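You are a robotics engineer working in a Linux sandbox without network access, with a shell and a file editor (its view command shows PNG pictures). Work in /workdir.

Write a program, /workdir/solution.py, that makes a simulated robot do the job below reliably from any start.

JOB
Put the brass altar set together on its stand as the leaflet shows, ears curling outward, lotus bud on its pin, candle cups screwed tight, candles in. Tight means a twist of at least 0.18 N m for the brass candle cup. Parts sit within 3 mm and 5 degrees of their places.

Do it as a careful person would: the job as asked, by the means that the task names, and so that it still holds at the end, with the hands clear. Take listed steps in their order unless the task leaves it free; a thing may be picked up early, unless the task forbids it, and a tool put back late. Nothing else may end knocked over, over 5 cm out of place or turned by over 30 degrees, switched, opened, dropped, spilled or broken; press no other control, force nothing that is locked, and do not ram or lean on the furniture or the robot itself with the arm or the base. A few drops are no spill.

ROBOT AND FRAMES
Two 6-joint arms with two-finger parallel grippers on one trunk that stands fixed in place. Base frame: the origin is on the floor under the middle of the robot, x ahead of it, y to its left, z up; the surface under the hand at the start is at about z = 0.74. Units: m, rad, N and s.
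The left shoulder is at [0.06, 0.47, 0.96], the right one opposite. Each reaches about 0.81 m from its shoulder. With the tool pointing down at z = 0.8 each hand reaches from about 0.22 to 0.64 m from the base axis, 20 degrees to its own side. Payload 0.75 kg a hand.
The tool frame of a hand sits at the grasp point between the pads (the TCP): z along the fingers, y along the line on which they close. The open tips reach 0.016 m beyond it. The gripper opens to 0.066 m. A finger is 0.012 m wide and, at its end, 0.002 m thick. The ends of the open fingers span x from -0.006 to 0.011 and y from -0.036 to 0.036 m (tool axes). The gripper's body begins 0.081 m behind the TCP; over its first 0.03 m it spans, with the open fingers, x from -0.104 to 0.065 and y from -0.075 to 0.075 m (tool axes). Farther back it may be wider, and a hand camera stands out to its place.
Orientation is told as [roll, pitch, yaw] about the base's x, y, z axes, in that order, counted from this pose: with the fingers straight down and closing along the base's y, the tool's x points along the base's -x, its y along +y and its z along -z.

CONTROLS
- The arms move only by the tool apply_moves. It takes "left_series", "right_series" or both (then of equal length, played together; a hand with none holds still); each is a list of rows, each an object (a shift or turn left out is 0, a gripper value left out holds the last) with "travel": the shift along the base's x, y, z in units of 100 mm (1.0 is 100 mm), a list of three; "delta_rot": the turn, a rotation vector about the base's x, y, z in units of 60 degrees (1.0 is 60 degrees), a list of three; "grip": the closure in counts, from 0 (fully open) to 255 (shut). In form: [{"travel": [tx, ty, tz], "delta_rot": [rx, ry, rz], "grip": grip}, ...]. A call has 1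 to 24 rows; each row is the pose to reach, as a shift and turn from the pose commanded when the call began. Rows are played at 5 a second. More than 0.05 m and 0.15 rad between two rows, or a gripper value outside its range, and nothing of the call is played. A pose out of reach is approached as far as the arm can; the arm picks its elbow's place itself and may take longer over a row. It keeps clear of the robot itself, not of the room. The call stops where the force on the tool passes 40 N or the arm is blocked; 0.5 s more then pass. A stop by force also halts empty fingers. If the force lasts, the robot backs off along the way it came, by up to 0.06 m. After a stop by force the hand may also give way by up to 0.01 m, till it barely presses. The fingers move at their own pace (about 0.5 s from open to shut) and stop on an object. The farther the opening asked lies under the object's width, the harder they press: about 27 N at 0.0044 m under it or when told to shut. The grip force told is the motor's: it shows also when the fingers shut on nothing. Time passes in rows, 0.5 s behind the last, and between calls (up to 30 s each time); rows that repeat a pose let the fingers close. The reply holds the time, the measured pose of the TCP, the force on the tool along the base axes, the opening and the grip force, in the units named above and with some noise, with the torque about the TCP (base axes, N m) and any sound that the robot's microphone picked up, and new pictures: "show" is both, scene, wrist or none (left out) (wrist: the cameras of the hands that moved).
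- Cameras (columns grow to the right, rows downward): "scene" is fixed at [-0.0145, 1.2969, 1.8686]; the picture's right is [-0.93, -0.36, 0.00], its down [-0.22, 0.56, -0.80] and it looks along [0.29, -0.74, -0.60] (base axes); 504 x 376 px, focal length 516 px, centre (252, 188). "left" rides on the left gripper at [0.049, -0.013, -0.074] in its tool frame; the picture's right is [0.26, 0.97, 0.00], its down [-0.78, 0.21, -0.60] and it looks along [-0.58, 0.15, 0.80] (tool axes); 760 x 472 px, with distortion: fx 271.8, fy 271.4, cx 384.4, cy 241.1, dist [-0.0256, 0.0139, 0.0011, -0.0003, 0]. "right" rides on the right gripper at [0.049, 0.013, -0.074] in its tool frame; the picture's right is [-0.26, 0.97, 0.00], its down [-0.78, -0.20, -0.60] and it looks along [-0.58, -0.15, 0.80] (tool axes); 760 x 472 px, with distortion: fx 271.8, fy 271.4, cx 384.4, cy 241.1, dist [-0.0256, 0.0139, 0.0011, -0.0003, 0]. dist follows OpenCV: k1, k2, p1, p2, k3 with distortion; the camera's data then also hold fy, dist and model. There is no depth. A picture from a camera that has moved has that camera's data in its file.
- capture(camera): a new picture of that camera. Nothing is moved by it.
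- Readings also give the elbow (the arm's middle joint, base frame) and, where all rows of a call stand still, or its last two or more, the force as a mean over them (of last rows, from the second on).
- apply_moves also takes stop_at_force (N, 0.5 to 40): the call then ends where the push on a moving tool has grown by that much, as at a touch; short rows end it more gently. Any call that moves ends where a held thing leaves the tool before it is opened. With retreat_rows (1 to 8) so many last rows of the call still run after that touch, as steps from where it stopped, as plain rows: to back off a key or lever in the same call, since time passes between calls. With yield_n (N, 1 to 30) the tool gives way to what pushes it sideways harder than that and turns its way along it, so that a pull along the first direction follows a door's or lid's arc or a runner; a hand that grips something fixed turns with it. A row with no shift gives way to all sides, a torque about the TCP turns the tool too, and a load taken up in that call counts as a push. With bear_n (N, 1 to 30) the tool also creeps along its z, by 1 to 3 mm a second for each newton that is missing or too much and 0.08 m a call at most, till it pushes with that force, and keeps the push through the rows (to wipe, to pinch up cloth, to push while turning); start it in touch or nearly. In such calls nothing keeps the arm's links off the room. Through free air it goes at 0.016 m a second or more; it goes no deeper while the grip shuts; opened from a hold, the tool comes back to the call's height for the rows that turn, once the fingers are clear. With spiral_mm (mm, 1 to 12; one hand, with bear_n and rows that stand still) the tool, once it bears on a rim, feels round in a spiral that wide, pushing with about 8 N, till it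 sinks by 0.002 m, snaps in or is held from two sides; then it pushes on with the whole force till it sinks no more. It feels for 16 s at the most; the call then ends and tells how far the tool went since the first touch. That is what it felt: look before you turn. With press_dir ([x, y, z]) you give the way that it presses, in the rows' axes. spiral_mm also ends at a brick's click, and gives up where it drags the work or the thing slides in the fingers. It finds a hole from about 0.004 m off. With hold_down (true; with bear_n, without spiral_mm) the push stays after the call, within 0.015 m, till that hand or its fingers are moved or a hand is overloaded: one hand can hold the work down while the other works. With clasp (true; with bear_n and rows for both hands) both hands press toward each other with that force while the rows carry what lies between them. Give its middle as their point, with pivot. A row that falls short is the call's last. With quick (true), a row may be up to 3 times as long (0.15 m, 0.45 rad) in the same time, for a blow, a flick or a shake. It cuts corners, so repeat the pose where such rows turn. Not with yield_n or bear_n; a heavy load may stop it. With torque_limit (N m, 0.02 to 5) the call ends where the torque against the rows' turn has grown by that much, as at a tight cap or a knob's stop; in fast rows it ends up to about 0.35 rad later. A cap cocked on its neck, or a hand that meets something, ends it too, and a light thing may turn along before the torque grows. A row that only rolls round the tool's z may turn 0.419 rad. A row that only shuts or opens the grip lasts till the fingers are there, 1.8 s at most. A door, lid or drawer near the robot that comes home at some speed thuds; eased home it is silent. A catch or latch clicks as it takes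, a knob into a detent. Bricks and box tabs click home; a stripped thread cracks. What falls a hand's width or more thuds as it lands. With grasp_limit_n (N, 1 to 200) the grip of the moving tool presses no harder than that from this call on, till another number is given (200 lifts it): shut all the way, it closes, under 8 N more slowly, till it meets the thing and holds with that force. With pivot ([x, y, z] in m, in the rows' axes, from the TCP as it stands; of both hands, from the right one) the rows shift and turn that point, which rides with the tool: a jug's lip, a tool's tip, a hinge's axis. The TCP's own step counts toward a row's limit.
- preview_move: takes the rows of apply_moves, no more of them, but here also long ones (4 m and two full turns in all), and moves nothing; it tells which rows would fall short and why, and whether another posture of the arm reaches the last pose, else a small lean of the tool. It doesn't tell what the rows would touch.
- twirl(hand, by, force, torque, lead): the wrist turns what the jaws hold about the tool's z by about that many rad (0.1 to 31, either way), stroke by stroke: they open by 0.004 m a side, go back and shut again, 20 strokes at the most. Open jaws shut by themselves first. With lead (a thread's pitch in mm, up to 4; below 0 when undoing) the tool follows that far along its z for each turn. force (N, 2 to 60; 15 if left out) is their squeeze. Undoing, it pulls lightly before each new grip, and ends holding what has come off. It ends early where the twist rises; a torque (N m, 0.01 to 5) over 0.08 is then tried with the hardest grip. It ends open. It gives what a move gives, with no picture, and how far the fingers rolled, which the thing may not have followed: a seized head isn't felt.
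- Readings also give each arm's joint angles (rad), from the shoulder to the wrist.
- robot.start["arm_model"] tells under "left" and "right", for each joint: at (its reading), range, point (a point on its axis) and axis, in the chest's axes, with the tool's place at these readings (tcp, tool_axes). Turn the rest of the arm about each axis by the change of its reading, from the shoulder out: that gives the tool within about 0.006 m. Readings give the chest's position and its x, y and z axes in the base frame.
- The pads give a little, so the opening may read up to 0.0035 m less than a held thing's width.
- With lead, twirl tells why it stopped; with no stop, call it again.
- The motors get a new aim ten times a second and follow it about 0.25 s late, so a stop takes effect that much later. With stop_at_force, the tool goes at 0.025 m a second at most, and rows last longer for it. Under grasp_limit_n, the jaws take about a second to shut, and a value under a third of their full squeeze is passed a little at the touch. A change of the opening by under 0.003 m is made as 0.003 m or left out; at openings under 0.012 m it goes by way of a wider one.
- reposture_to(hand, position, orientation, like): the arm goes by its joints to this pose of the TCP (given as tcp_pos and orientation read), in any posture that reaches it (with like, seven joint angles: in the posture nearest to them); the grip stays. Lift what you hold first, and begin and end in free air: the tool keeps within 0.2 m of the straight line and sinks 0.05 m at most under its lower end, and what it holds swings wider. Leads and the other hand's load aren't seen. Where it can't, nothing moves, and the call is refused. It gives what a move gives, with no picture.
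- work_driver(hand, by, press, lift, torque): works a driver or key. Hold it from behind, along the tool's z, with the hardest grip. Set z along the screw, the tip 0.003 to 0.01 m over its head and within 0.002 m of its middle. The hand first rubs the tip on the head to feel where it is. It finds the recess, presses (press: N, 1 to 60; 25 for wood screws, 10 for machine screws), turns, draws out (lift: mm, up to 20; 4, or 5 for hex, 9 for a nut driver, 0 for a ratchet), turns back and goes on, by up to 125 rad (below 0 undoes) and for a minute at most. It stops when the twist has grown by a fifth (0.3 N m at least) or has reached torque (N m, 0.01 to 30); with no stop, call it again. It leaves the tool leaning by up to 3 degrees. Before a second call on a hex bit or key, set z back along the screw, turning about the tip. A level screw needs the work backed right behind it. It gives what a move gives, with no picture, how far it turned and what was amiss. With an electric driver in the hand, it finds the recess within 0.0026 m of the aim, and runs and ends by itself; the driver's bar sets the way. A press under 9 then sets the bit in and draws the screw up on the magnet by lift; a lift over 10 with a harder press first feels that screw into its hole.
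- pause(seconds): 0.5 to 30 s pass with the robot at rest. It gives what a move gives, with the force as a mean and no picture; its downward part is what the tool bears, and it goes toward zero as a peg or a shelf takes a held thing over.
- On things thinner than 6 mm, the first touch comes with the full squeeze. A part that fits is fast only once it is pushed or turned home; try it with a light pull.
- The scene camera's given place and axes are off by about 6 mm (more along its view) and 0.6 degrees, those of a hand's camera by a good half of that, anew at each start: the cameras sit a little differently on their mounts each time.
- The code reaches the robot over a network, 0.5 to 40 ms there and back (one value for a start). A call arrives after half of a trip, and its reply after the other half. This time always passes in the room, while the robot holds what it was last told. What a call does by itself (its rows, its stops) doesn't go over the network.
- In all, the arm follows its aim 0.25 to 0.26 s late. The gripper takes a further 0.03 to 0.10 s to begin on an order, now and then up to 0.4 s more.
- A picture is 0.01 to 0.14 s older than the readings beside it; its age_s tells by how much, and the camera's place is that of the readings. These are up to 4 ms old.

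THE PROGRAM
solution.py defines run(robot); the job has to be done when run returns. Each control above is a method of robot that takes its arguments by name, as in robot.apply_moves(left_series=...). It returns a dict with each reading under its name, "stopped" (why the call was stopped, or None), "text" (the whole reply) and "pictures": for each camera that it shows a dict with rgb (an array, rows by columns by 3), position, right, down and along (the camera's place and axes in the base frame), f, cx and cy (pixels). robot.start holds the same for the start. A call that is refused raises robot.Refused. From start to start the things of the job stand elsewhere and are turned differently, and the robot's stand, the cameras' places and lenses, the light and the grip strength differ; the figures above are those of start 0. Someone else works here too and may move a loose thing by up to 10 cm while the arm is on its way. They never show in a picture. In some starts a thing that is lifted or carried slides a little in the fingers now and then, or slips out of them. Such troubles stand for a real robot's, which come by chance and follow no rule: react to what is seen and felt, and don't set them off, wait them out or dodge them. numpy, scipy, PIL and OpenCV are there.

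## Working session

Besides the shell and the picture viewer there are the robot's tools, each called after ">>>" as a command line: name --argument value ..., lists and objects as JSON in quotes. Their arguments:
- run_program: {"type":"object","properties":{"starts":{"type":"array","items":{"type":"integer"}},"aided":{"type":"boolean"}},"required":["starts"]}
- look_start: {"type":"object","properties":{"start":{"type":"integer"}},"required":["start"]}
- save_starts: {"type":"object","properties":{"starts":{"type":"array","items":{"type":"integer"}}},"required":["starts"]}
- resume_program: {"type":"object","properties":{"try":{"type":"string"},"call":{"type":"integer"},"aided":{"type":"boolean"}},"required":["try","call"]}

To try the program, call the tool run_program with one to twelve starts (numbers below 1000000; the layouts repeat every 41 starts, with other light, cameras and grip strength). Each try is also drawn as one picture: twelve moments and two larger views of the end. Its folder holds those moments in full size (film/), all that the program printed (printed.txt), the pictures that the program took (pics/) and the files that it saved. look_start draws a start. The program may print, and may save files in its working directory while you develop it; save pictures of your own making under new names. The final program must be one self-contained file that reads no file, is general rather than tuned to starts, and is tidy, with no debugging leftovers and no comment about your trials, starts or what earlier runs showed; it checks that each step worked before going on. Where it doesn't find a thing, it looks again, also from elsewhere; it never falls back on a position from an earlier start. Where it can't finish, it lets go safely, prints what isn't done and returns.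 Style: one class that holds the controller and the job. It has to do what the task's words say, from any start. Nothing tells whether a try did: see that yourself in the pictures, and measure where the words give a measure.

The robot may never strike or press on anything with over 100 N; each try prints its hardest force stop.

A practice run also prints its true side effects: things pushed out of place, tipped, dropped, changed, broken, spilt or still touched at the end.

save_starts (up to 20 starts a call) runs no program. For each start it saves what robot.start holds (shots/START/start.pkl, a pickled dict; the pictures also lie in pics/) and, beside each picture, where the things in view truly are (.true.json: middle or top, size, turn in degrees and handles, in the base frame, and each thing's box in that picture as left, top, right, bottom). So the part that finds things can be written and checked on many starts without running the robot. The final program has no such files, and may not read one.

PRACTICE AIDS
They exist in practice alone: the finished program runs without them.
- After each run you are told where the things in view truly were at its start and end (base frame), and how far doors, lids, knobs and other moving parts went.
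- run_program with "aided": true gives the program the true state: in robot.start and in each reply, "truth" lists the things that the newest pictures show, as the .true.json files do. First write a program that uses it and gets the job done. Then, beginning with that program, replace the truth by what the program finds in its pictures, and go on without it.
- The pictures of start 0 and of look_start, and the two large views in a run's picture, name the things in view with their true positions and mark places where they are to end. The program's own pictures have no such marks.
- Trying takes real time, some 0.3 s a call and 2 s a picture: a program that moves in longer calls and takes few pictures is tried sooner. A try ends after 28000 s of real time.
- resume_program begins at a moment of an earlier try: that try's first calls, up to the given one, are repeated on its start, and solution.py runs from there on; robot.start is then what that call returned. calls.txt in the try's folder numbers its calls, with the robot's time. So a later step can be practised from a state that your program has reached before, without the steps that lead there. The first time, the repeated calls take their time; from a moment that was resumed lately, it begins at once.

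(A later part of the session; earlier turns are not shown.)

```bash
cd /workdir && wc -l src/* && cat build.sh && cat src/f_find.py
```

```text
   196 src/a_head.py
   145 src/b_shapes.py
   343 src/c_vision.py
   175 src/d_grasps.py
   161 src/e_estimate.py
   201 src/f_find.py
   238 src/g_plan.py
   116 src/h_motion.py
   271 src/i_work.py
    71 src/j_job.py
  1917 total
#!/bin/bash
cd /workdir
if [ -z "$1" ]; then cat src/[a-z]_*.py > solution.py; else cat src/[a-z]_*.py dev/overlay.py dev/$1.py > solution.py; fi
python3 dev/names.py; python3 -c "import ast;ast.parse(open('/workdir/solution.py').read())"; wc -l solution.py

    # ------------------------------------------------------------ finding things

    def revisit(self, view):
        self.locate(view.arm, view.q)
        view.pose = place_of(view.arm.camera)

    def spot_stand(self, view):
        """The best pose for the stand's board in one view, by foreground on it and table round it, and its score."""
        x, y, yaw = lattice((0.24, 0.02), (0.36, 0.02), (90 * DEG, 10 * DEG)).T
        poses = upright(x + 0.52, y, TABLE, yaw + np.pi / 2)
        inside = np.c_[lattice((168, 42), (48, 48)), np.full(27, 24)] * MM
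        around = np.linspace(oblong(208, 88, 12), np.roll(oblong(208, 88, 12), 1, 0), 8, endpoint=False) * MM
        signed = (view.foreground - 0.5) * view.free
        score = (sample(signed, project(view, carry(poses, inside))).mean(1)
                 - sample(signed, project(view, carry(poses, around.reshape(-1, 3)))).mean(1))
        return score.max(), poses[score.argmax()]

    def find_stand(self, views):
        """Finds the stand and, from how it shows in all views, the errors of both arms."""
        spots = []
        for view in views:
            self.revisit(view)
            self.mask_fingers(view)
            spots.append(self.spot_stand(view))
        order = np.argsort([-score for score, _ in spots])
        self.restate(self.stand, spots[order[0]][1], doubt(30, yaw=6))
        for i in order:
            self.revisit(views[i])
            self.observe(views[i], self.stand)

    def explain(self, views, things):
        """Takes the things' silhouettes out of what is still to be explained in the views."""
        for view, thing in itertools.product(views, things):
            view.unexplained = view.unexplained * (1 - cv2.dilate(silhouette(view, thing.shape.solids, place_of(thing)), None))

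    def candidates(self, views, kind, rests, count):
        """The likeliest poses of a kind of part among its ways to rest on the table, each with its score."""
        shape, maps, peaks, found = self.shapes[kind], {}, [], []
        for rest in rests:
            corners = carry(rest, shape.corners)
            level = round(corners[(norm(corners[:, :2], axis=1) + 0.02 * corners[:, 2]).argmax(), 2], 2)
            if level not in maps:
                maps[level] = occupancy(views, level)
            answer = cv2.filter2D(maps[level], -1, footprint(shape, rest[:3, :3]))
            top = (answer == cv2.dilate(answer, np.ones((13, 13)))) & (answer > 0.12)
            peaks += [(value, shifted(rest, point)) for value, point in zip(answer[top], GROUND[top])]
        for _, pose in sorted(peaks, key=lambda peak: -peak[0])[:count]:
            near, others = clearest(views, pose[:3, 3]), self.scenery()
            for size in (2.5, 1):
                x, y, yaw = lattice(*[(3 * size * MM, size * MM)] * 2, (3.2 * size * DEG * (len(rests) > 1), 1.6 * size * DEG)).T
                poses = nudged(pose, np.c_[x, y, np.zeros((len(x), 3)), yaw])
                scores = match(near, shape, poses, others)[0]
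                pose = poses[scores.argmax()]
            bonus = 0.3 * (bore_shows(near, shape, pose) - 0.5) if kind in THREADED and pose[2, 2] > 0.9 else 0
            found.append(Record(kind=kind, pose=pose, score=scores.max() + bonus))
        return found

    def pick_out(self, kinds, found):
        """Shares the candidates' places out among the wanted kinds; None for one that doesn't show."""
        places = []
        for entry in sorted(found, key=score_of, reverse=True):
            middle = carry(entry.pose, self.shapes[entry.kind].middle[None])[0, :2]
            place = next((place for place in places if norm(place['middle'] - middle) < 0.022), None)
            if place is None:
                places.append({'middle': middle, entry.kind: entry})
            else:
                place.setdefault(entry.kind, entry)
        scores = np.array([[place[kind].score if kind in place else 0 for place in places] + [0.4] * len(kinds)
                           for kind in kinds])
        return [places[j][kinds[i]] if j < len(places) else None for i, j in zip(*linear_sum_assignment(-scores))]

    def stock_holder(self, views, holder):
        """Turns the holder's model so that what stands in it fits, and adds those candles and ears."""
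        near = clearest(views, holder.local[:3, 3], 9)

        def score(kind, pose):
            x, y = lattice(*[(3 * MM, MM)] * 2).T
            return match(near, self.shapes[kind], shifted(pose, np.c_[x, y, 0 * x]), self.scenery(), (edginess,))[0].max()

        def stock(base):
            places = [[('candle', base @ upright(x * MM, 0, CANDLE_SEAT * MM))] for x in CANDLE_HOLES]
            places += [[('ear', base @ upright(x * MM, 0, HOLDER_TOP * MM, yaw)) for yaw in (0, np.pi)] for x in SLOTS]
            found = [max((Record(kind=kind, pose=pose, score=score(kind, pose)) for kind, pose in ways),
                         key=score_of) for ways in places]
            return base, [entry for entry in found if entry.score > 0.4]

        holder.local, found = max(stock(holder.local), stock(holder.local @ upright(0, 0, 0, np.pi)),
                                  key=lambda way: sum(entry.score for entry in way[1]))
        for entry in found:
            self.restate(self.enrol_thing(entry.kind, entry.pose, doubt(1)), entry.pose, doubt(0.7, 0.3, 1.5, 2), holder)

    def unfound(self, kinds):
        known = [thing.kind for thing in self.things]
        return [kind for kind in kinds for _ in range(count_of(kind) - known.count(kind))]

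    def find_parts(self, views, without):
        """Finds missing things that stand on the table as they were laid out, the largest first."""
        for view in views:
            self.revisit(view)
            view.unexplained = view.free
        self.explain(views, self.things)
        for group in ('holder',), ('pot', 'lid'), ('bud', 'cup', *THREADED), ('ear',):
            kinds, known = self.unfound(kind for kind in group if kind not in without), len(self.things)
            found = [entry for kind in dict.fromkeys(kinds) for entry in self.candidates(views, kind, rests(kind), 14)]
            for entry in filter(None, self.pick_out(kinds, found) if kinds else []):
                thing = self.enrol_thing(entry.kind, entry.pose, doubt(3, yaw=3))
                if entry.kind == 'holder':
                    self.stock_holder(views, thing)
            self.explain(views, self.things[known:])

    def find_seated(self, views):
        """Counts as in place what shows in a seat, also a missing part that has slid there by itself."""
        for kind in dict.fromkeys(self.unfound(ORDER)):
            for seat in self.seats(kind):
                self.restate(self.enrol_thing(kind, frame(), doubt(1)), place_of(seat), doubt(0.5, 1, 1, 1), seat.parent)
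        self.refine(views)
        for thing in self.loose():
            self.confirm(thing)

    def set_off(self, view):
        """Makes the board, the holder and the leaflet count as background, and explains all else that is known."""
        grounds = [(thing.shape.solids[:1], place_of(thing)) for thing in self.things if thing.kind not in ORDER]
        for solids, pose in [(shape.solids, pose) for shape, pose in self.fixtures] + grounds:
            ground = cv2.dilate(silhouette(view, solids, pose), None) * view.free > 0
            if ground.any():
                view.foreground[ground] = warmer(view.warmth[ground], np.median(view.warmth[ground]))
        view.unexplained = view.free * (1 - silhouette(view, self.stand.shape.solids[1:], place_of(self.stand)))
        self.explain([view], [thing for thing in self.things if thing.kind in ORDER])
        return view

    def stray_at(self, views, middle):
        """The missing part, and its pose, that best explains what shows near a point."""
        near, others, found = clearest(views, middle, 6), self.scenery(), [Record(score=0.0)]
        for kind in dict.fromkeys(self.unfound(ORDER)):
            shape, spins = self.shapes[kind], np.arange(0, 1 if kind in TURNED else 360 if kind == 'ear' else 180, 45) * DEG
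            for entry in tumbled_poses(near, shape, spins, middle, others):
                if clearances(carry(entry.pose, shape.middle[None]), np.zeros(1), others).min() > 2 * MM:
                    score = fitted_support(near, shape, entry.pose, others) + min(entry.score, 0.5) + entry.score / 5
                    found.append(Record(kind=kind, middle=middle, pose=entry.pose, score=score))
        return max(found, key=score_of)

    def find_strays(self, views):
        """Looks for the parts that are still missing in any pose, first in the views and then from close by."""
        for view in views:
            self.revisit(view)
            self.set_off(view)
        self.read(self.reply)
        size = min(0.6 * self.shapes[kind].radius for kind in self.unfound(ORDER))
        middles = [middle for middle in blobs(np.array([occupancy(views, level) for level in LEVELS]), size)
                   if norm((self.table - middle)[:, :2], axis=1).min() < 0.05
                   and clearances(middle[None], np.zeros(1), self.fixtures).min() > 0]
        guesses = [self.stray_at(views, middle) for middle in middles[:len(self.unfound(ORDER)) + 5]]
        guesses = sorted((guess for guess in guesses if guess.score > 0.8), key=score_of, reverse=True)
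        self.suspects = [(self.shapes[guess.kind], guess.pose) for guess in guesses]
        for guess, suspect in zip(guesses, self.suspects):
            close = [self.set_off(view) for view in self.inspect(*suspect)] if self.unfound(ORDER) else []
            entry = self.stray_at(views + close, guess.middle)
            if entry.score > 0.95:
                thing = self.enrol_thing(entry.kind, entry.pose, doubt(2, 1.5, 5, 5))
                for view in close:
                    self.revisit(view)
                    self.observe(view, thing)
                self.read(self.reply)

    def refine(self, views):
        """Corrects the estimate by all views, and forgets the things that do not show where they are thought to be."""
        self.things.sort(key=lambda thing: -thing.shape.radius)
        evidence = np.array([20.0 * thing.done - 1 for thing in self.things])
        for view in views:
            self.revisit(view)
            for i, thing in enumerate(self.things):
                found = self.observe(view, thing)
                evidence[i] += (found.support - (0.22 if thing.done else 0.38)) * found.count
        self.forget(*itertools.compress(self.things, evidence < 0))

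    def forget(self, *lost):
        self.things = [thing for thing in self.things if thing is self.stand or (thing not in lost and thing.parent not in lost)]

    def lose(self, thing):
        """Forgets a part that may have come to lie in any pose."""
        self.fallen.add(thing.kind)
        self.forget(thing)

    def map_table(self, views):
        """Notes the table's top, and the leaflet behind the stand as an obstacle."""
        filled = occupancy(views, TABLE)
        labels, stats = cv2.connectedComponentsWithStats((filled < 0.04).astype(np.uint8))[1:3]
        rim = ConvexHull(GROUND[labels == 1 + stats[1:, cv2.CC_STAT_AREA].argmax()][:, :2]).equations
        spots = GROUND[::4, ::4].reshape(-1, 3)
        self.table = spots[(spots[:, :2] @ rim[:, :2].T + rim[:, 2]).max(1) < -0.045]
        x, y, yaw = lattice((0.09, 0.006), (0.2, 0.007), (16 * DEG, 2 * DEG)).T
        poses = upright(x + self.stand.local[0, 3] + 0.2, y + self.stand.local[1, 3], TABLE, yaw)

        def covered(inset):
            corners = oblong(25, LEAFLET_SPAN - inset, 0, 25 + inset)[[1, 0, 3, 2]] * MM
            points = carry(poses, np.linspace(corners[:-1], corners[1:], 16).reshape(-1, 3))
            return sample(np.minimum(filled, 0.12), (points - GROUND[0, 0])[..., 1::-1] / GRID) @ np.tile([1, 3, 1], 16)

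        leaflet = make_shape([block([(50, LEAFLET_SPAN + 6, z + dz) for dz in (0, 25)], 44 + z / 4) for z in range(0, 300, 25)])
        self.fixtures.append((leaflet, poses[(covered(5) - covered(-5)).argmax()]))
```

```bash
cd /workdir && cat src/j_job.py && cat src/i_work.py
```

```text
    # ------------------------------------------------------------ the whole job

    def make(self, move):
        if move.seat:
            self.pick(move)
            self.put(move.arm, move.seat)
        else:
            self.push(move)
        if not move.seat or (move.thing.kind != 'ear' and move.seat.local[2, 2] < 0.99):
            self.lose(move.thing)
            self.survey()
        elif self.look(move.arm, move.thing, doubt(5, 5, 8, 8)):
            self.confirm(move.thing)
        else:
            raise RuntimeError(f'the {move.thing.kind} is not where it was left')

    def step(self):
        """Takes the leaflet's next step; tells whether there was one."""
        for kind in ORDER:
            for cup in self.mounted(kind):
                if kind == 'cup' and cup.twist < TIGHT:
                    self.screw(cup)
                    return True
            if self.seats(kind):
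                self.make(self.next_move(kind))
                return True
        return False

    def clear_hands(self):
        for arm in self.arms:
            if arm.held:
                self.set_aside(arm)
            if self.reply[arm.side + '_finger_force'] > 3:
                self.grip(arm, open_for(arm.opening))

    def work(self):
        """Frees the hands, looks at the table anew and works through what is left of the leaflet."""
        self.clear_hands()
        self.survey()
        for move in filter(None, map(self.early_move, self.loose())):
            self.make(move)
        if all(self.step() for _ in range(STEPS)):
            raise RuntimeError('the parts do not stay in their places')

    def withdraw(self):
        self.clear_hands()
        self.park(self.arms)

    def persist(self, task):
        """Begins a task again after each trouble, until several tries in a row have brought no more parts into place."""
        most, self.setbacks = 0, 0
        while self.setbacks < PATIENCE:
            try:
                return task()
            except (RuntimeError, self.robot.Refused) as trouble:
                print('Trouble:', trouble)
            count = sum(thing.done for thing in self.things)
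            most, self.setbacks = max(most, count), 0 if count > most else self.setbacks + 1

    def assemble(self):
        self.persist(self.work)
        self.persist(self.withdraw)
        missing = [kind for kind in ORDER if len(self.mounted(kind)) < count_of(kind)]
        loose = ['cup not tight' for cup in self.mounted('cup') if cup.twist < TIGHT]
        undone = [f'{kind} not in its place' for kind in missing] + loose
        print('Not done: ' + ', '.join(undone) + '.' if undone else 'The altar set stands complete.')


def run(robot):
    AltarJob(robot).assemble()

    # ------------------------------------------------------------ looking

    def snap(self, arm):
        self.play(arm, arm.aim, show='wrist')
        return self.take_view(arm)

    def glance(self, arm, without=None):
        """A new picture, by which the estimate has been corrected."""
        view = self.snap(arm)
        for thing in self.things:
            if thing is not without and norm(place_of(thing)[:3, 3] - view.pose[:3, 3]) < 0.4:
                self.observe(view, thing)
        return view

    def look(self, arm, target, slack=None):
        """Tells whether a new picture shows the target where it is thought to be."""
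        return self.observe(self.glance(arm, target), target, 0.27, slack).taken

    def inspect(self, shape, pose):
        """Close pictures of a thing from several sides."""
        point = carry(pose, shape.middle[None])[0]
        arm, views = self.nearest_arm(point), []
        axes = pointing(*lattice((30, 15), (180, 15)).T * DEG)
        tools = frame(point - (0.05 + shape.radius) * axes[..., 2], axes)
        eyes = (tools @ arm.camera.local)[:, :3, 3]
        costs = self.path_costs(arm, np.stack([tools] * 3, 1), OPEN, self.obstacles())
        self.make_way(arm)
        while len(views) < 4 and costs.min() < UNFIT:
            self.travel(arm, joints_for(arm, tools[costs.argmin()]))
            views.append(self.glance(arm))
            costs += 12 * np.exp(-(norm(eyes - eyes[costs.argmin()], axis=1) / 0.1) ** 2)
        return views

    def tour(self, arm):
        """Pictures of the table from all round; each survey takes them from other places."""
        side, views = np.sign(arm.shoulder[1]), []
        shift = 0.025 * np.array([np.sin(2 * self.surveys), np.sin(4 * self.surveys), min(self.surveys, 1)])
        self.make_way(arm)
        for x, y, z, tilt, heading, roll in TOUR:
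            axes = pointing(tilt * DEG, -side * heading * DEG, -side * roll * DEG)
            self.travel(arm, inverse(arm, frame(shift + (x, side * y, z), axes)))
            if arm.opening < OPEN - 3 * MM:
                self.grip(arm, OPEN)
            views.append(self.snap(arm))
        return views

    def survey(self):
        """Finds whatever is not where it was thought to be; the first time, also the cameras' places and the table."""
        views = [self.snap(arm) for arm in self.arms]
        views += [view for arm in self.arms for view in self.tour(arm)]
        first, self.surveys = not self.surveys, self.surveys + 1
        afresh = first or self.setbacks == PATIENCE - 1
        self.forget(*(thing for thing in self.things if thing.kind == 'holder' or (afresh and not thing.done)))
        for arm in self.arms if first else []:
            self.calibrate_camera(arm, [view for view in views if view.arm is arm])
        self.find_stand(views)
        if not afresh:
            self.refine(views)
        self.find_parts(views, () if afresh else self.fallen if self.setbacks < 2 else ORDER)
        self.find_seated(views)
        if first:
            self.map_table(views)
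        if self.unfound(ORDER):
            self.find_strays(views)
        self.suspects = []
        self.read(self.reply)

    # ------------------------------------------------------------ taking and leaving parts

    def approach(self, arm, thing, path, opening):
        """Brings the open fingers round a thing, along a path that is corrected by looking; tells the last pose."""
        self.make_way(arm)
        self.travel(arm, joints_for(arm, path[0], joints_for(arm, path[2])))
        self.grip(arm, opening)
        path = inv(place_of(thing)) @ path
        for waypoint in path[:2]:
            self.glide(arm, place_of(thing) @ waypoint)
            if not thing.done:
                self.loosen(thing, doubt(1.5, 0, 0, 1.5))
            if not self.look(arm, thing):
                raise RuntimeError(f'the {thing.kind} is not where it was')
        self.glide(arm, place_of(thing) @ shifted(path[2], 0.3 * gap(path[1], path[2])[:3]))
        self.settle(arm, place_of(thing) @ path[2], 1.6 * MM)
        return path[2]

    def pick(self, move):
        arm, thing, socket = move.arm, move.thing, move.thing.parent
        grasp = self.approach(arm, thing, move.path, open_for(self.grasps[thing.kind].widths[move.grasp]))
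        self.grip(arm, 0, WAX_SQUEEZE if thing.kind == 'candle' else FULL_SQUEEZE)
        if arm.opening < 3 * MM:
            raise RuntimeError(f'the fingers missed the {thing.kind}')
        hold = inv(arm.local) @ place_of(thing)
        hold[1, 3] -= (hold @ grasp)[1, 3]
        self.restate(thing, arm.local @ hold, IN_HAND, arm)
        self.load(arm, thing)
        start = arm.local
        if socket:
            self.draw_out(arm)
        for share in (1,) if socket else (0.5, 1):
            self.glide(arm, shifted(start, share * (LIFT if socket else BERTH) * UP), free=share == 1)
        self.check_hold(arm)
        if socket and socket.kind == 'holder' and self.look(arm, socket, doubt(4, 12, 8, 4)):
            if place_of(socket)[2, 3] > TABLE + 7 * MM:
                self.glide(arm, start, free=False)
                self.let_go(arm, socket, BACK_OFF * UP)
                raise RuntimeError(f'the holder hangs on the {thing.kind}')

    def push(self, move):
        """Slides a part along with the fingertips."""
        arm, path = move.arm, move.path
        self.approach(arm, move.thing, path, PUSH_OPENING)
        start, ahead, away = arm.local, gap(path[5], path[2])[:3], gap(path[0], path[2])[:3]
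        for shift in ahead, 0.7 * ahead, 0.7 * ahead + away:
            self.glide(arm, shifted(start, shift), free=False)

    def draw_out(self, arm):
        """Draws the held part out of its hole, upright and rocking, so that a light holder does not hang on it."""
        pose, count = place_of(arm.held), np.arange(22)
        rocks = 2.5 * DEG * np.sin(0.9 * count)[:, None] * euler('Z', 0.25 * count)[:, :, 0]
        steps = np.c_[np.outer(np.maximum(count - 2, 0), MM * UP), np.cross(pose[:3, 2], UP) + rocks]
        self.follow(arm, nudged(pose, steps) @ inv(arm.held.local), free=False)

    def check_hold(self, arm):
        self.loosen(arm.held, CREEP)
        if arm.opening < 3 * MM or not self.look(arm, arm.held, SLIDE):
            raise RuntimeError(f'the {arm.held.kind} has slipped')

    def lower(self, arm, goal, depth):
        """Lowers the held part toward the tool's goal until it meets something; tells the height left."""
        lag = 3.5 * MM + give(arm) * (3.5 + arm.weight / 2)
        height = left = arm.local[2, 3] - goal[2, 3]
        while True:
            sliding = height > 14 * MM and left < min(depth - 10 * MM, height + 4 * MM)
            height -= 8 * MM if sliding else 3 * MM
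            self.glide(arm, shifted(goal, height * UP), free=False)
            left = arm.local[2, 3] - goal[2, 3]
            if left - height > lag + 3 * MM * sliding or height < -lag - 2 * MM:
                return left

    def rub(self, arm, goal):
        """Rubs the held part on what it has met, in a widening spiral; tells the shift at which it sank, if it did."""
        top = arm.local[2, 3]
        pressed = shifted(goal, (top - goal[2, 3] - 3.5 * MM - 1.5 * give(arm)) * UP)
        for arc in SPIRAL:
            self.follow(arm, shifted(pressed, arc), free=False)
            if arm.local[2, 3] < top - 2 * MM:
                return (arm.local - goal)[:3, 3] * (1 - UP)

    def release_path(self, arm, seat):
        """The cost and the tool's path for leaving the held part at a seat, where the fingertips may just touch down."""
        thing, spare = arm.held, 3 * MM * UP
        hold = Record(poses=inv(thing.local)[None], widths=np.array([arm.opening]), turns=self.grasps[thing.kind].turns)
        (cost,), (path,) = self.handlings(arm, thing, shifted(place_of(seat), spare), seat.depth + HOVER, hold)
        return cost, shifted(path, -spare)

    def insert(self, arm, seat, rest):
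        """Brings the held part down into its seat, feeling for the mouth if need be; tells whether it went in."""
        def seated():
            return place_of(seat) @ rest @ inv(arm.held.local)

        self.glide(arm, shifted(seated(), (seat.depth + 10 * MM) * UP))
        self.check_hold(arm)
        goal, home = seated(), np.clip(seat.depth / 2, 3.5 * MM, 7 * MM)
        self.settle(arm, shifted(goal, (seat.depth + 3 * MM) * UP), 1.2 * MM)
        left = self.lower(arm, goal, seat.depth)
        for _ in range(3):
            shift = self.rub(arm, goal) if seat.parent and left > home else None
            if shift is None:
                break
            left = self.lower(arm, shifted(goal, shift), seat.depth)
        self.look(arm, arm.held, SLIDE)
        miss = gap(place_of(arm.held), place_of(seat))
        threaded = arm.held.kind in THREADED and miss[2] < min(seat.depth - 8 * MM, 0.04) and norm(miss[:2]) < 4 * MM
        if miss[2] < home or threaded:
            return True
        self.glide(arm, shifted(goal, (seat.depth + HOVER) * UP), free=False)
        self.check_hold(arm)
        return False

    def put(self, arm, seat):
        """Leaves the held part at a seat; the way there is planned anew whenever the part has turned in the fingers."""
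        thing = arm.held
        for yaw in np.array([0, 0, 4, -4, 0]) * DEG:
            (cost, path), hold = self.release_path(arm, seat), thing.local
            if cost >= UNFIT:
                raise RuntimeError(f'the {thing.kind} sits badly in the fingers')
            rest = inv(place_of(seat)) @ path[2] @ hold @ upright(0, 0, 0, yaw)
            self.travel(arm, joints_for(arm, path[5], joints_for(arm, path[2])))
            self.check_hold(arm)
            if thing.local[:3, 2] @ hold[:3, 2] > np.cos(6 * DEG) and self.insert(arm, seat, rest):
                break
        else:
            raise RuntimeError(f'the {thing.kind} does not go in')
        self.let_go(arm, seat.parent, gap(path[0], path[2])[:3])
        if seat.final and thing.kind in THREADED:
            thing.local = seat.local

    def confirm(self, thing):
        """Counts a part as in place if it sits close to a seat; any other is taken up again."""
        pose = place_of(thing)
        level = norm(pose[:2, 2]) * thing.shape.radius < 3 * MM and pose[2, 2] > 0
        for seat in self.seats(thing.kind):
            miss = gap(pose, place_of(seat))
            if norm(miss[:3]) < 9 * MM and (thing.kind in THREADED or (level and miss[2] < 4 * MM)):
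                thing.done, thing.seat = True, seat
                if thing.kind in STACK:
                    self.restate(thing, place_of(seat), doubt(0.2, 3 if thing.kind == 'cup' else 0.3, 0.3), seat.parent)

    def let_go(self, arm, parent, away):
        thing = arm.held
        self.load(arm, None)
        self.glide(arm, arm.local, free=False)
        self.restate(thing, place_of(thing), doubt(1.5, 2, 3, 3), parent)
        self.grip(arm, open_for(arm.opening))
        start = arm.local
        for share in (0.45, 1):
            self.glide(arm, shifted(start, share * away))

    def set_aside(self, arm):
        """Sets whatever the hand still holds down on a free spot of the table."""
        thing = arm.held
        if arm.opening < 3 * MM:
            self.lose(thing)
            return self.load(arm, None)
        anyhow = frame(axes=pointing(25 * DEG, np.arange(-60, 61, 30) * DEG)) @ thing.local
        anyhow = shifted(anyhow, (TABLE - min(carry(anyhow[0], thing.shape.corners)[:, 2].min(), -0.02)) * UP)
        ways = []
        for spot, rest in itertools.product(self.free_spots(thing, self.arms)[:24], [*ways_down(thing), *anyhow]):
            cost, path = self.release_path(arm, Record(parent=None, local=shifted(rest, spot), depth=0.015))
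            ends = np.array([arm.q, joints_for(arm, path[2], arm.q)])
            cost += np.ptp(ends, axis=0).max() + hoist(arm, ends) + 8 * norm(rest[:3, 2] - UP)
            ways.append(Record(cost=cost, path=path))
        path = min(ways, key=cost_of).path
        self.travel(arm, joints_for(arm, path[5], joints_for(arm, path[2])))
        self.lower(arm, path[2], 0.05)
        self.let_go(arm, None, gap(path[0], path[2])[:3])
        if tumbled(thing):
            self.lose(thing)

    # ------------------------------------------------------------ screwing

    def wind(self, stroke, start, end):
        """Turns the tool about the cup's axis from one angle of the stroke to another; tells the twist then felt."""
        arm, angles = stroke.arm, np.linspace(start, end, int(abs(end - start) / 0.11) + 2)[1:]
        self.follow(arm, upright(*place_of(stroke.cup)[:3, 3], angles) @ stroke.hold, free=end > start)
        return self.reply[arm.side + '_torque'] @ arm.local[:3, 2] / arm.local[2, 2]

    def screw(self, cup):
        """Runs a cup down its thread stroke by stroke, in small steps once the twist rises, until it is tight."""
        stroke, opening = self.best_stroke(cup), open_for(self.grasps['cup'].widths[0])
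        arm, angle, turned, strained, twists = stroke.arm, 0.0, 0.0, 0.0, [0.04]
        self.approach(arm, cup, stroke.path, opening)
        while turned < 7 * 2 * np.pi and cup.twist < 1.5 * TIGHT and (cup.twist < 1.15 * TIGHT or strained < 60 * DEG):
            if turned == 0 or angle < 3 * DEG - stroke.half:
                self.grip(arm, opening)
                self.wind(stroke, angle, stroke.half)
                self.grip(arm, 0)
                angle = stroke.half
            idle = min(np.median(twists), 0.07)
            rising = max(twists[-3:]) - idle > 0.07
            step = min((7 if rising else 28) * DEG, angle + stroke.half)
            twists.append(self.wind(stroke, angle, angle - step))
            angle, turned, strained = angle - step, turned + step, (strained + step) * rising
            cup.twist = max(twists[-8:]) - idle if turned > 2 * np.pi else 0.0
        self.grip(arm, opening)
        self.wind(stroke, angle, 0)
        self.glide(arm, stroke.path[0])
        self.loosen(self.stand, doubt(3, 0, 0, 1.2))
        self.restate(cup, shifted(place_of(cup.seat), -THREAD * MM * UP), doubt(0.2, 1.5, 0.3), self.stand)
        self.look(arm, cup)
```

```bash
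cd /workdir && cat src/g_plan.py && cat src/e_estimate.py
```

```text
    # ------------------------------------------------------------ planning

    def finished(self, kind):
        """The poses that the parts of a kind have in the finished set."""
        if kind == 'stand':
            return [place_of(self.stand)]
        return [pose @ local for pose in self.finished(MOUNTS[kind][0]) for local in mounts(kind)]

    def obstacles(self, without=(), built=()):
        """What stands in the way, with the kinds in `built` thought of as already in their places."""
        return (self.scenery([*without, *(thing for thing in self.things if thing.kind in built)]) + self.fixtures
                + self.suspects + [(self.shapes[kind], pose) for kind in built for pose in self.finished(kind)])

    def path_costs(self, arm, paths, openings, obstacles, weight=0.0):
        """Costs of straight paths (paths, waypoints) of the tool."""
        costs, openings = np.full(len(paths), UNFIT), np.broadcast_to(openings, paths.shape[:2])
        above = np.nonzero((hand_centres(paths[:, 2], openings[:, 2])[..., 2] - HAND.radii).min(1) > TABLE)[0]
        for first in range(0, len(above), 400):
            fit = above[first:first + 400]
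            q = joints_for(arm, paths[fit], joints_for(arm, paths[fit, paths.shape[1] // 2])[:, None])
            costs[fit] = strain(arm, q, weight)
            fit, q = fit[costs[fit] < UNFIT], q[costs[fit] < UNFIT]
            gaps = clearances(*arm_spheres(arm, q, openings[fit]), obstacles, 0.015).min(-1)
            costs[fit] = np.where((gaps < 0.5 * MM).any(0), UNFIT, costs[fit] + 2 * ((1 - gaps / 0.015) ** 3).sum(0))
        return costs

    def handlings(self, arm, thing, pose, rise, grasps=None, built=()):
        """For each grasp, the least cost of taking or leaving the thing at a pose, and the tool's path for it."""
        grasps = grasps or self.grasps[thing.kind]
        tools = pose @ grasps.turns[:, None] @ grasps.poses
        upward = UP - tools[..., :3, 1] * tools[..., 2:3, 1] - 0.01 * tools[..., :3, 2]
        aways = [-tools[..., :3, 2]] + [upward / norm(upward, axis=-1, keepdims=True)] * (thing.kind != 'ear')
        paths = np.concatenate([handling_path(tools, away, rise * UP) for away in aways])
        widths = np.tile(grasps.widths, len(paths))[:, None]
        costs = self.path_costs(arm, paths.reshape(-1, 6, 4, 4), np.where(np.arange(6) < 3, open_for(widths), widths),
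                                self.obstacles([thing], built), WEIGHTS[thing.kind]).reshape(paths.shape[:2])
        costs[len(tools):] += 0.3
        return costs.min(0), paths[costs.argmin(0), np.arange(costs.shape[1])]

    def mounted(self, kind):
        return [thing for thing in self.things if thing.kind == kind and thing.done]

    def loose(self, kinds=ORDER):
        return [thing for thing in self.things if thing.kind in kinds and not thing.done]

    def seats(self, kind):
        """The free places for parts of a kind, each on its parent, with the depth to which a part goes in."""
        seats = [Record(parent=parent, local=local, depth=MOUNTS[kind][3] * MM, final=True)
                 for parent in self.mounted(MOUNTS[kind][0]) for local in mounts(kind)]
        return [seat for seat in seats
                if all(norm(gap(place_of(thing), place_of(seat))[:3]) > 0.02 for thing in self.mounted(kind))]

    def best_move(self, thing, takes, seat):
        """The cheapest way to bring a thing to a seat in one grasp, given each arm's ways to take it."""
        moves = [Record(cost=UNFIT)]
        for arm, (costs, paths) in takes:
            if costs.min() < UNFIT:
                leave = self.handlings(arm, thing, place_of(seat), seat.depth + HOVER)[0]
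                total = costs + leave + self.grasps[thing.kind].dislikes
                i = total.argmin()
                moves.append(Record(cost=total[i], thing=thing, arm=arm, grasp=i, path=paths[i], seat=seat))
        return min(moves, key=cost_of)

    def takes(self, thing, pose, built=()):
        """Each arm's ways to take a thing at a pose; those in which the shoulder can't lift it cost more."""
        ways = [(arm, self.handlings(arm, thing, pose, LIFT, built=built)) for arm in self.arms]
        for arm, (costs, paths) in ways:
            costs += np.interp(overload(arm, joints_for(arm, paths[:, 2]), WEIGHTS[thing.kind]), (0.8, 1.5, 2), (0, 5, 30))
        return ways

    def nearest_arm(self, point):
        return min(self.arms, key=lambda arm: norm(arm.shoulder - point))

    def free_spots(self, thing, arms):
        """Places on the table with room for the thing, the roomiest and best within reach of these arms first."""
        spots = self.table[(self.table[:, 0] < 0.66) & (abs(self.table[:, 1]) < 0.4)]
        width = norm(thing.shape.corners[:, :2], axis=1).max() + (0.025 if tumbled(thing) else 0.008 * (thing.kind == 'ear'))
        room = clearances(spots[:, None] + (TABLE + 0.015) * UP, np.array([width]), self.obstacles([thing]), 0.05).min(0)
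        reach = np.max([norm(spots[:, :2] - arm.shoulder[:2], axis=1) for arm in arms], 0)
        chosen = []
        for i in np.argsort(abs(reach - 0.45) - 2 * room):
            if room[i] > 0.01 and all(norm(spots[i] - spot) > 0.04 for spot in chosen):
                chosen.append(spots[i])
        return chosen

    def halts(self, thing, arms):
        """Groups of places at which a thing can be set down on its way: the holder's slots, then spots on the table."""
        taken = [place_of(other)[:3, 3] for other in self.things if other.kind == 'ear' and other is not thing]
        for holder in [other for other in self.things if other.kind == 'holder' and thing.kind == 'ear']:
            slots = [Record(parent=holder, local=upright(x * MM, 0, HOLDER_TOP * MM, yaw), depth=EAR_PEG * MM, final=False)
                     for x in SLOTS for yaw in (0, np.pi)]
            yield [slot for slot in slots if all(norm(place_of(slot)[:3, 3] - place) > 0.02 for place in taken)]
        for spot in self.free_spots(thing, arms)[:40:4 if tumbled(thing) else 1]:
            yield [Record(parent=None, local=shifted(rest, spot), depth=0.0, final=False) for rest in ways_down(thing)]

    def best_relay(self, thing, takes, seat=None):
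        """The cheapest way to set a thing down where it can be taken anew and, given its seat, brought there."""
        best, dislikes = Record(cost=UNFIT), self.grasps[thing.kind].dislikes
        leaves = [dislikes + (self.handlings(arm, thing, place_of(seat), seat.depth + HOVER)[0] if seat else 0)
                  for arm in self.arms]
        arms = self.arms if seat else [self.nearest_arm(place_of(thing)[:3, 3])]
        for tried, halts in enumerate(self.halts(thing, arms)):
            if best.cost < 3 + tried / 2:
                break
            for halt in halts:
                ways = self.takes(thing, place_of(halt))
                onward = min((costs + leave).min() for (_, (costs, _)), leave in zip(ways, leaves))
                if tumbled(thing):
                    rise, fall = (halt.local - place_of(thing))[2, 2], 1 - halt.local[2, 2]
                    onward = 3 * fall + min(onward, 15 + 15 * fall if rise > 0.3 else 40 + 5 * fall)
                for (arm, (costs, paths)), (_, (there, _)) in zip(takes, ways):
                    total = costs + there + dislikes + onward
                    i = total.argmin()
                    if total[i] < best.cost:
                        best = Record(cost=total[i], thing=thing, arm=arm, grasp=i, path=paths[i], seat=halt)
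        best.cost += RELAY_COST / 2
        return best

    def awkwardness(self, thing, pose):
        """How hard a thing would be to take at a pose, by the grasps that are left, the reach, and the room round it."""
        efforts = np.sort([costs + self.grasps[thing.kind].dislikes for _, (costs, _) in self.takes(thing, pose)], None)
        middle = carry(pose, thing.shape.middle[None])
        reach = norm((middle - self.nearest_arm(middle).shoulder)[0, :2])
        room = clearances(middle, np.zeros(1), self.obstacles([thing]), 0.08).min()
        return efforts[:5].mean() / 5 + 60 * abs(reach - 0.52) + 200 * (0.08 - room)

    def best_push(self, thing):
        """The best way to push a part that can't be taken along the table, or round, so that it can."""
        pose, others, pushes = place_of(thing), self.obstacles([thing]), [Record(cost=UNFIT)]
        middle = carry(pose, thing.shape.middle[None])[0]
        points = carry(pose, np.linspace(*thing.shape.ends.swapaxes(0, 1), 5).reshape(-1, 3)) - middle
        axes = pointing(*lattice((60, 6), (90, 15), (60, 30)).T * DEG)
        for heading, side, length in itertools.product(np.arange(0, 360, 20) * DEG, (-1, 0, 1), (0.045, 0.02)):
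            way = euler('Z', heading)
            step = length * np.r_[(1 - 0.6 * abs(side)) * way[:, 0], -side * DEG / MM * UP]
            slides = nudged(frame(middle), np.outer((0.3, 0.65, 1), step))
            if clearances(carry(slides, 0.8 * points), np.zeros(len(points)), others).min() == 0:
                continue
            ahead, aside, up = (points @ way).T
            offset = 0.6 * side * (side * aside).max()
            start = middle + way @ (ahead[abs(aside - offset) < 0.012].min() - 0.012, offset, min(up.min() + 0.013, 0))
            paths = handling_path(frame(start - axes @ PAD_END * MM, axes), (UP - axes[..., 2]) / 2, (length + 0.01) * way[:, 0])
            paths = paths[clearances(hand_centres(paths[:, :3], PUSH_OPENING), HAND.radii, [(thing.shape, pose)]).min((0, 2)) > MM]
            costs = np.array([self.path_costs(arm, paths, PUSH_OPENING, others) for arm in self.arms])
            if (costs < UNFIT).any():
                i, j = np.unravel_index(costs.argmin(), costs.shape)
                cost = costs.min() / 3 + self.awkwardness(thing, slides[-1] @ shifted(pose, -middle))
                pushes.append(Record(cost=cost, thing=thing, arm=self.arms[i], path=paths[j], seat=None))
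        return min(pushes, key=cost_of)

    def next_move(self, kind):
        """Shares the loose parts of a kind out among their seats and tells the best move to make now."""
        parts, seats = self.loose([kind]), self.seats(kind)
        if not parts:
            raise RuntimeError(f'the next {kind} does not show')
        takes = [self.takes(part, place_of(part)) for part in parts]
        moves = [[self.best_move(part, ways, seat) for seat in seats] for part, ways in zip(parts, takes)]
        for with_relays in (False, True):
            costs = np.array([[move.cost + 3 * norm(gap(place_of(part), place_of(seat))[:3])
                               for move, seat in zip(row, seats)] for row, part in zip(moves, parts)])
            chosen = [moves[i][j] for i, j in zip(*linear_sum_assignment(costs))]
            if with_relays or max(move.cost for move in chosen) < RELAY_COST:
                break
            moves = [[min(move, self.best_relay(part, ways, seat), key=cost_of) if move.cost > RELAY_COST else move
                      for move, seat in zip(row, seats)] for row, part, ways in zip(moves, parts, takes)]
        move = min(chosen, key=cost_of)
        if move.cost >= UNFIT:
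            move = min([move] + [self.best_push(part) for part in parts if not part.parent], key=cost_of)
        if move.cost >= UNFIT:
            raise RuntimeError(f'no way found to bring the next {kind} to its place')
        return move

    def early_move(self, thing):
        """A move that fetches a thing out from where the parts mounted before it would block it; None if not needed."""
        def effort(takes):
            return min((costs + self.grasps[thing.kind].dislikes).min() for _, (costs, _) in takes)

        later = effort(self.takes(thing, place_of(thing), ORDER[:ORDER.index(thing.kind)]))
        if later > RELAY_COST:
            takes = self.takes(thing, place_of(thing))
            if effort(takes) < min(later - RELAY_COST / 2, UNFIT / 2):
                move = self.best_relay(thing, takes)
                return move if move.cost < UNFIT else None

    def best_stroke(self, cup):
        """The arm, the half angle and the middle tool pose of the best stroke about a cup's axis."""
        grasps, strokes, place = self.grasps['cup'], [], place_of(cup)[:3, 3]
        holds = (grasps.turns[:, None] @ grasps.poses[grasps.dislikes < 2]).reshape(-1, 4, 4)
        entries = handling_path(upright(*place) @ holds, -holds[:, :3, 2], 0)[:, :3]
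        for arm, half in itertools.product(self.arms, np.array([110, 80, 60, 42, 30]) * DEG):
            sweeps = upright(*place, np.linspace(half, -half, 7)) @ holds[:, None]
            costs = np.max([self.path_costs(arm, paths, open_for(grasps.widths[0]), self.obstacles([cup]))
                            for paths in (entries, sweeps)], 0) + 3 / half + 5 * norm(holds[:, :2, 2], axis=1)
            i = costs.argmin()
            strokes.append(Record(cost=costs[i], cup=cup, arm=arm, half=half, hold=holds[i], path=entries[i]))
        if min(map(cost_of, strokes)) >= UNFIT:
            raise RuntimeError('no way found to turn the cup')
        return min(strokes, key=cost_of)

    def room(self, arm, q):
        """For joint readings: how far the hand and what it holds are from everything, and where a fingertip is."""
        centres, radii = arm_spheres(arm, q, np.full(len(q), arm.opening))
        if arm.held:
            corners = arm.held.shape.corners[::7 if arm.held.kind in TURNED else 1]
            centres = np.concatenate([centres, carry(true_pose(arm, q) @ arm.held.local, corners)], 1)
            radii = np.r_[radii, np.zeros(len(corners))]
        gaps = clearances(centres, radii, self.obstacles([arm.held]), BERTH).min(0)
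        return np.minimum(gaps, (centres[..., 2] - radii).min(1) - TABLE), centres[:, 0]

    def route(self, arm, goal):
        """Joint waypoints to `goal` that keep clear of everything, and keep a load low and level where they can."""
        def crowding(q):
            gaps, tips = self.room(arm, q)
            wanted = np.minimum((end_gaps - 2 * MM + 0.15 * norm(tips[:, None] - ends, axis=2)).min(1), BERTH - MM)
            return np.maximum(wanted - gaps, 0) / np.maximum(wanted, 8 * MM)

        def lean(q):
            return np.arccos((true_pose(arm, q) @ arm.held.local)[:, 2, 2].min()) if arm.held else 0

        nodes = np.vstack([arm.q, goal, stations(arm, goal)])
        end_gaps, ends = self.room(arm, nodes[:2])
        nodes = nodes[crowding(nodes) < 0.3]
        heights = np.maximum(true_pose(arm, nodes)[:, 2, 3] - ends[:, 2].min(), 0) * bool(arm.held)
        costs = (abs(nodes[:, None] - nodes).max(2) + 0.5) * (1 + 12 * (heights[:, None] + heights))
        checked = set()
        while True:
            way, previous = [1], dijkstra(costs, indices=0, return_predecessors=True)[1]
            while way[0]:
                way.insert(0, previous[way[0]])
            legs = set(zip(way, way[1:])) - checked
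            if not legs:
                return nodes[way[1:]]
            for i, j in legs:
                q = np.linspace(nodes[i], nodes[j], int((abs(nodes[j] - nodes[i]) / ROUTE_STEPS).max()) + 2)
                worst, tipped = crowding(q).max(), max(lean(q) - lean(nodes[:2]) - 15 * DEG, 0)
                costs[i, j] += 20 * worst + 200 * worst ** 3 + 8 * hoist(arm, q) + 4 * arm.weight * tipped
            checked |= legs


# ---------------------------------------------------------------- the job

def place_of(member):
    """The pose in the base frame of a member whose own pose is told in its parent's frame."""
    return member.local if member.parent is None else place_of(member.parent) @ member.local


def tumbled(thing):
    return thing.kind != 'ear' and place_of(thing)[2, 2] < 0.8


def ways_down(thing):
    """The poses, but for their place, in which a thing may be set down on the table."""
    return np.concatenate([rests(thing.kind)[::3]] + [poises(thing.kind, thing.shape)] * int(tumbled(thing)))


def cost_of(way):
    return way.cost


def doubt(across, up=0.1, lean=0.1, yaw=0.1):
    """Standard deviations of a pose, from mm and degrees."""
    return np.array([across * MM, across * MM, up * MM, lean * DEG, lean * DEG, yaw * DEG])


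def leeway(thing, doubts):
    """A root of the covariance that doubts about a thing's pose make; a held thing turns about the pads."""
    held = thing.parent is not None and thing.parent.kind == 'arm'
    return lever((thing.local[:3, 3] - PAD * MM) * held) * doubts


class AltarJob:
    """Keeps a joint estimate of the arms' errors and the parts' poses, and assembles the set with it."""

    def __init__(self, robot):
        self.robot, self.shapes, self.reply = robot, make_shapes(), robot.start
        self.grasps = {kind: make_grasps(kind) for kind in ORDER}
        self.members, self.things, self.spread = [], [], np.zeros((0, 0))
        self.arms = [self.enrol_arm(side) for side in ('left', 'right')]
        self.stand = self.enrol_thing('stand', upright(0.52, 0, TABLE, np.pi / 2), doubt(30, yaw=6))
        self.stand.done = True
        trunk = [lathe([(95, 0), (95, 260)], *arm.shoulder[:2] / MM) for arm in self.arms]
        self.fixtures = [(make_shape(trunk + [block([(186, 650, 0), (186, 650, 104)])]), upright(0, 0, TABLE))]
        self.surveys, self.setbacks, self.fallen, self.suspects = 0, 0, set(), []
        self.read(robot.start)

    # ------------------------------------------------------------ the estimate

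    def enrol(self, doubts, **fields):
        first = len(self.spread)
        self.spread = block_diag(self.spread, np.diag(doubts ** 2))
        self.members.append(Record(slot=slice(first, len(self.spread)), **fields))
        return self.members[-1]

    def enrol_arm(self, side):
        start = self.robot.start
        arm = self.enrol(ARM_DOUBT, kind='arm', parent=None, errors=np.zeros(len(ARM_DOUBT)),
                         **vars(make_arm(side, start)))
        self.load(arm, None)
        arm.q, pose = read_arm(arm, start)
        arm.aim = arm.q
        arm.camera = self.enrol(doubt(3, 3, 0.25, 0.25), kind='camera', parent=arm,
                                local=inv(pose) @ camera_pose(start['pictures'][side]))
        return arm

    def enrol_thing(self, kind, pose, doubts):
        self.things.append(self.enrol(doubts, kind=kind, shape=self.shapes[kind], parent=None, local=pose, done=False,
                                      twist=0.0))
        return self.things[-1]

    def restate(self, thing, pose, doubts, parent=None):
        """Forgets what was known of a thing's pose; the doubts are told in its parent's axes."""
        thing.parent, thing.local = parent, pose if parent is None else inv(place_of(parent)) @ pose
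        self.spread[thing.slot], self.spread[:, thing.slot] = 0, 0
        self.loosen(thing, doubts)

    def locate(self, arm, q):
        """Takes new joint readings; the part of the arm's error that no model explains fades with the distance."""
        kept = np.exp(-norm(q - arm.q))
        slack = np.arange(len(self.spread))[arm.slot][SLACK]
        self.spread[slack] *= kept
        self.spread[:, slack] *= kept
        self.spread[slack, slack] += (1 - kept ** 2) * ARM_DOUBT[SLACK] ** 2
        arm.errors[SLACK] *= kept
        arm.q, arm.local = q, true_pose(arm, q)
        changed = np.array([true_pose(arm, q, errors) for errors in arm.errors + 1e-5 * np.eye(len(arm.errors))])
        arm.slopes = gap(changed, arm.local).T / 1e-5

    def motion(self, member, point):
        """The step of a member about a point, in base axes, for a unit step of each unknown."""
        slopes = np.zeros((6, len(self.spread)))
        while member is not None:
            pose = place_of(member)
            own = member.slopes if member.kind == 'arm' else np.kron(np.eye(2), (pose @ inv(member.local))[:3, :3])
            slopes[:, member.slot], member = lever(point - pose[:3, 3]) @ own, member.parent
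        return slopes

    def correct(self, link, spread, step, information):
        """Kalman update with a fitted step of the six combinations of unknowns in `link`."""
        gain = self.spread @ link.T
        change = gain @ np.linalg.solve(spread, step)
        self.spread -= gain @ np.linalg.solve(np.eye(6) + information @ spread, information) @ gain.T
        for member in self.members:
            if member.kind == 'arm':
                member.errors += change[member.slot]
                member.local = true_pose(member, member.q)
            else:
                member.local = nudged(member.local, change[member.slot])

    def take_view(self, arm):
        """The arm's newest picture, without the fingers' part of it."""
        view = make_view(self.reply['pictures'][arm.side])
        view.arm, view.q, view.opening = arm, arm.q, arm.opening
        self.mask_fingers(view)
        return view

    def mask_fingers(self, view):
        view.pose = place_of(view.arm.camera)
        covered = silhouette(view, [solid * MM for solid in finger_solids(view.opening)], view.arm.local)
        view.free = cv2.erode(1 - covered, np.ones((7, 7)), borderValue=0).astype(np.float32)

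    def scenery(self, without=()):
        return [(thing.shape, place_of(thing)) for thing in self.things if thing not in without]

    def loosen(self, thing, doubts):
        self.spread[thing.slot, thing.slot] += leeway(thing, doubts) @ leeway(thing, doubts).T

    def measure(self, view, thing, slack=0.0, tries=1):
        """Fits one thing in a view, within the estimate's doubts and any slack beyond them."""
        view.pose, pose = place_of(view.arm.camera), place_of(thing)
        link = self.motion(thing, pose[:3, 3]) - self.motion(view.arm.camera, pose[:3, 3])
        distance, own = norm(pose[:3, 3] - view.pose[:3, 3]), link[:, thing.slot] @ leeway(thing, slack)
        error = np.repeat([0.1 * MM + distance / 1000, 0.2 * MM / thing.shape.radius], 3)
        spread = link @ self.spread @ link.T + np.diag(error ** 2) + own @ own.T
        return Record(link=link, spread=spread, **vars(fit(view, thing.shape, pose, spread, self.scenery([thing]), tries)))

    def observe(self, view, thing, least=0.35, slack=None):
        """Corrects the estimate by one thing if enough of its edges show; with slack, the thing may have moved."""
        found = self.measure(view, thing)
        if slack is not None:
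            moved = self.measure(view, thing, slack, 4)
            margin = 0.08 if found.surprise < 4.5 else -0.04
            if moved.support > max(found.support + margin, 0.35) and moved.count > 0.6 * found.count:
                self.loosen(thing, slack)
                found = moved
        found.taken = found.support > least and found.surprise < 6
        if found.taken:
            self.correct(found.link, found.spread, found.step, found.information)
            view.pose = place_of(view.arm.camera)
        return found

    def calibrate_camera(self, arm, views):
        """Finds the camera's place on the hand from the open fingers, which stand still in its pictures."""
        still = np.percentile([view.rgb for view in views], 80, axis=0)
        view = make_view(dict(self.robot.start['pictures'][arm.side], rgb=still))
        view.foreground = np.clip((110 - still[..., 1]) / 60, 0, 1).astype(np.float32)
        fingers = make_shape(finger_solids(views[0].opening)[:4], rim_only=True)
        view.arm = arm
        return self.observe(view, self.enrol(doubt(0.1), kind='fingers', shape=fingers, parent=arm, local=frame()))
```

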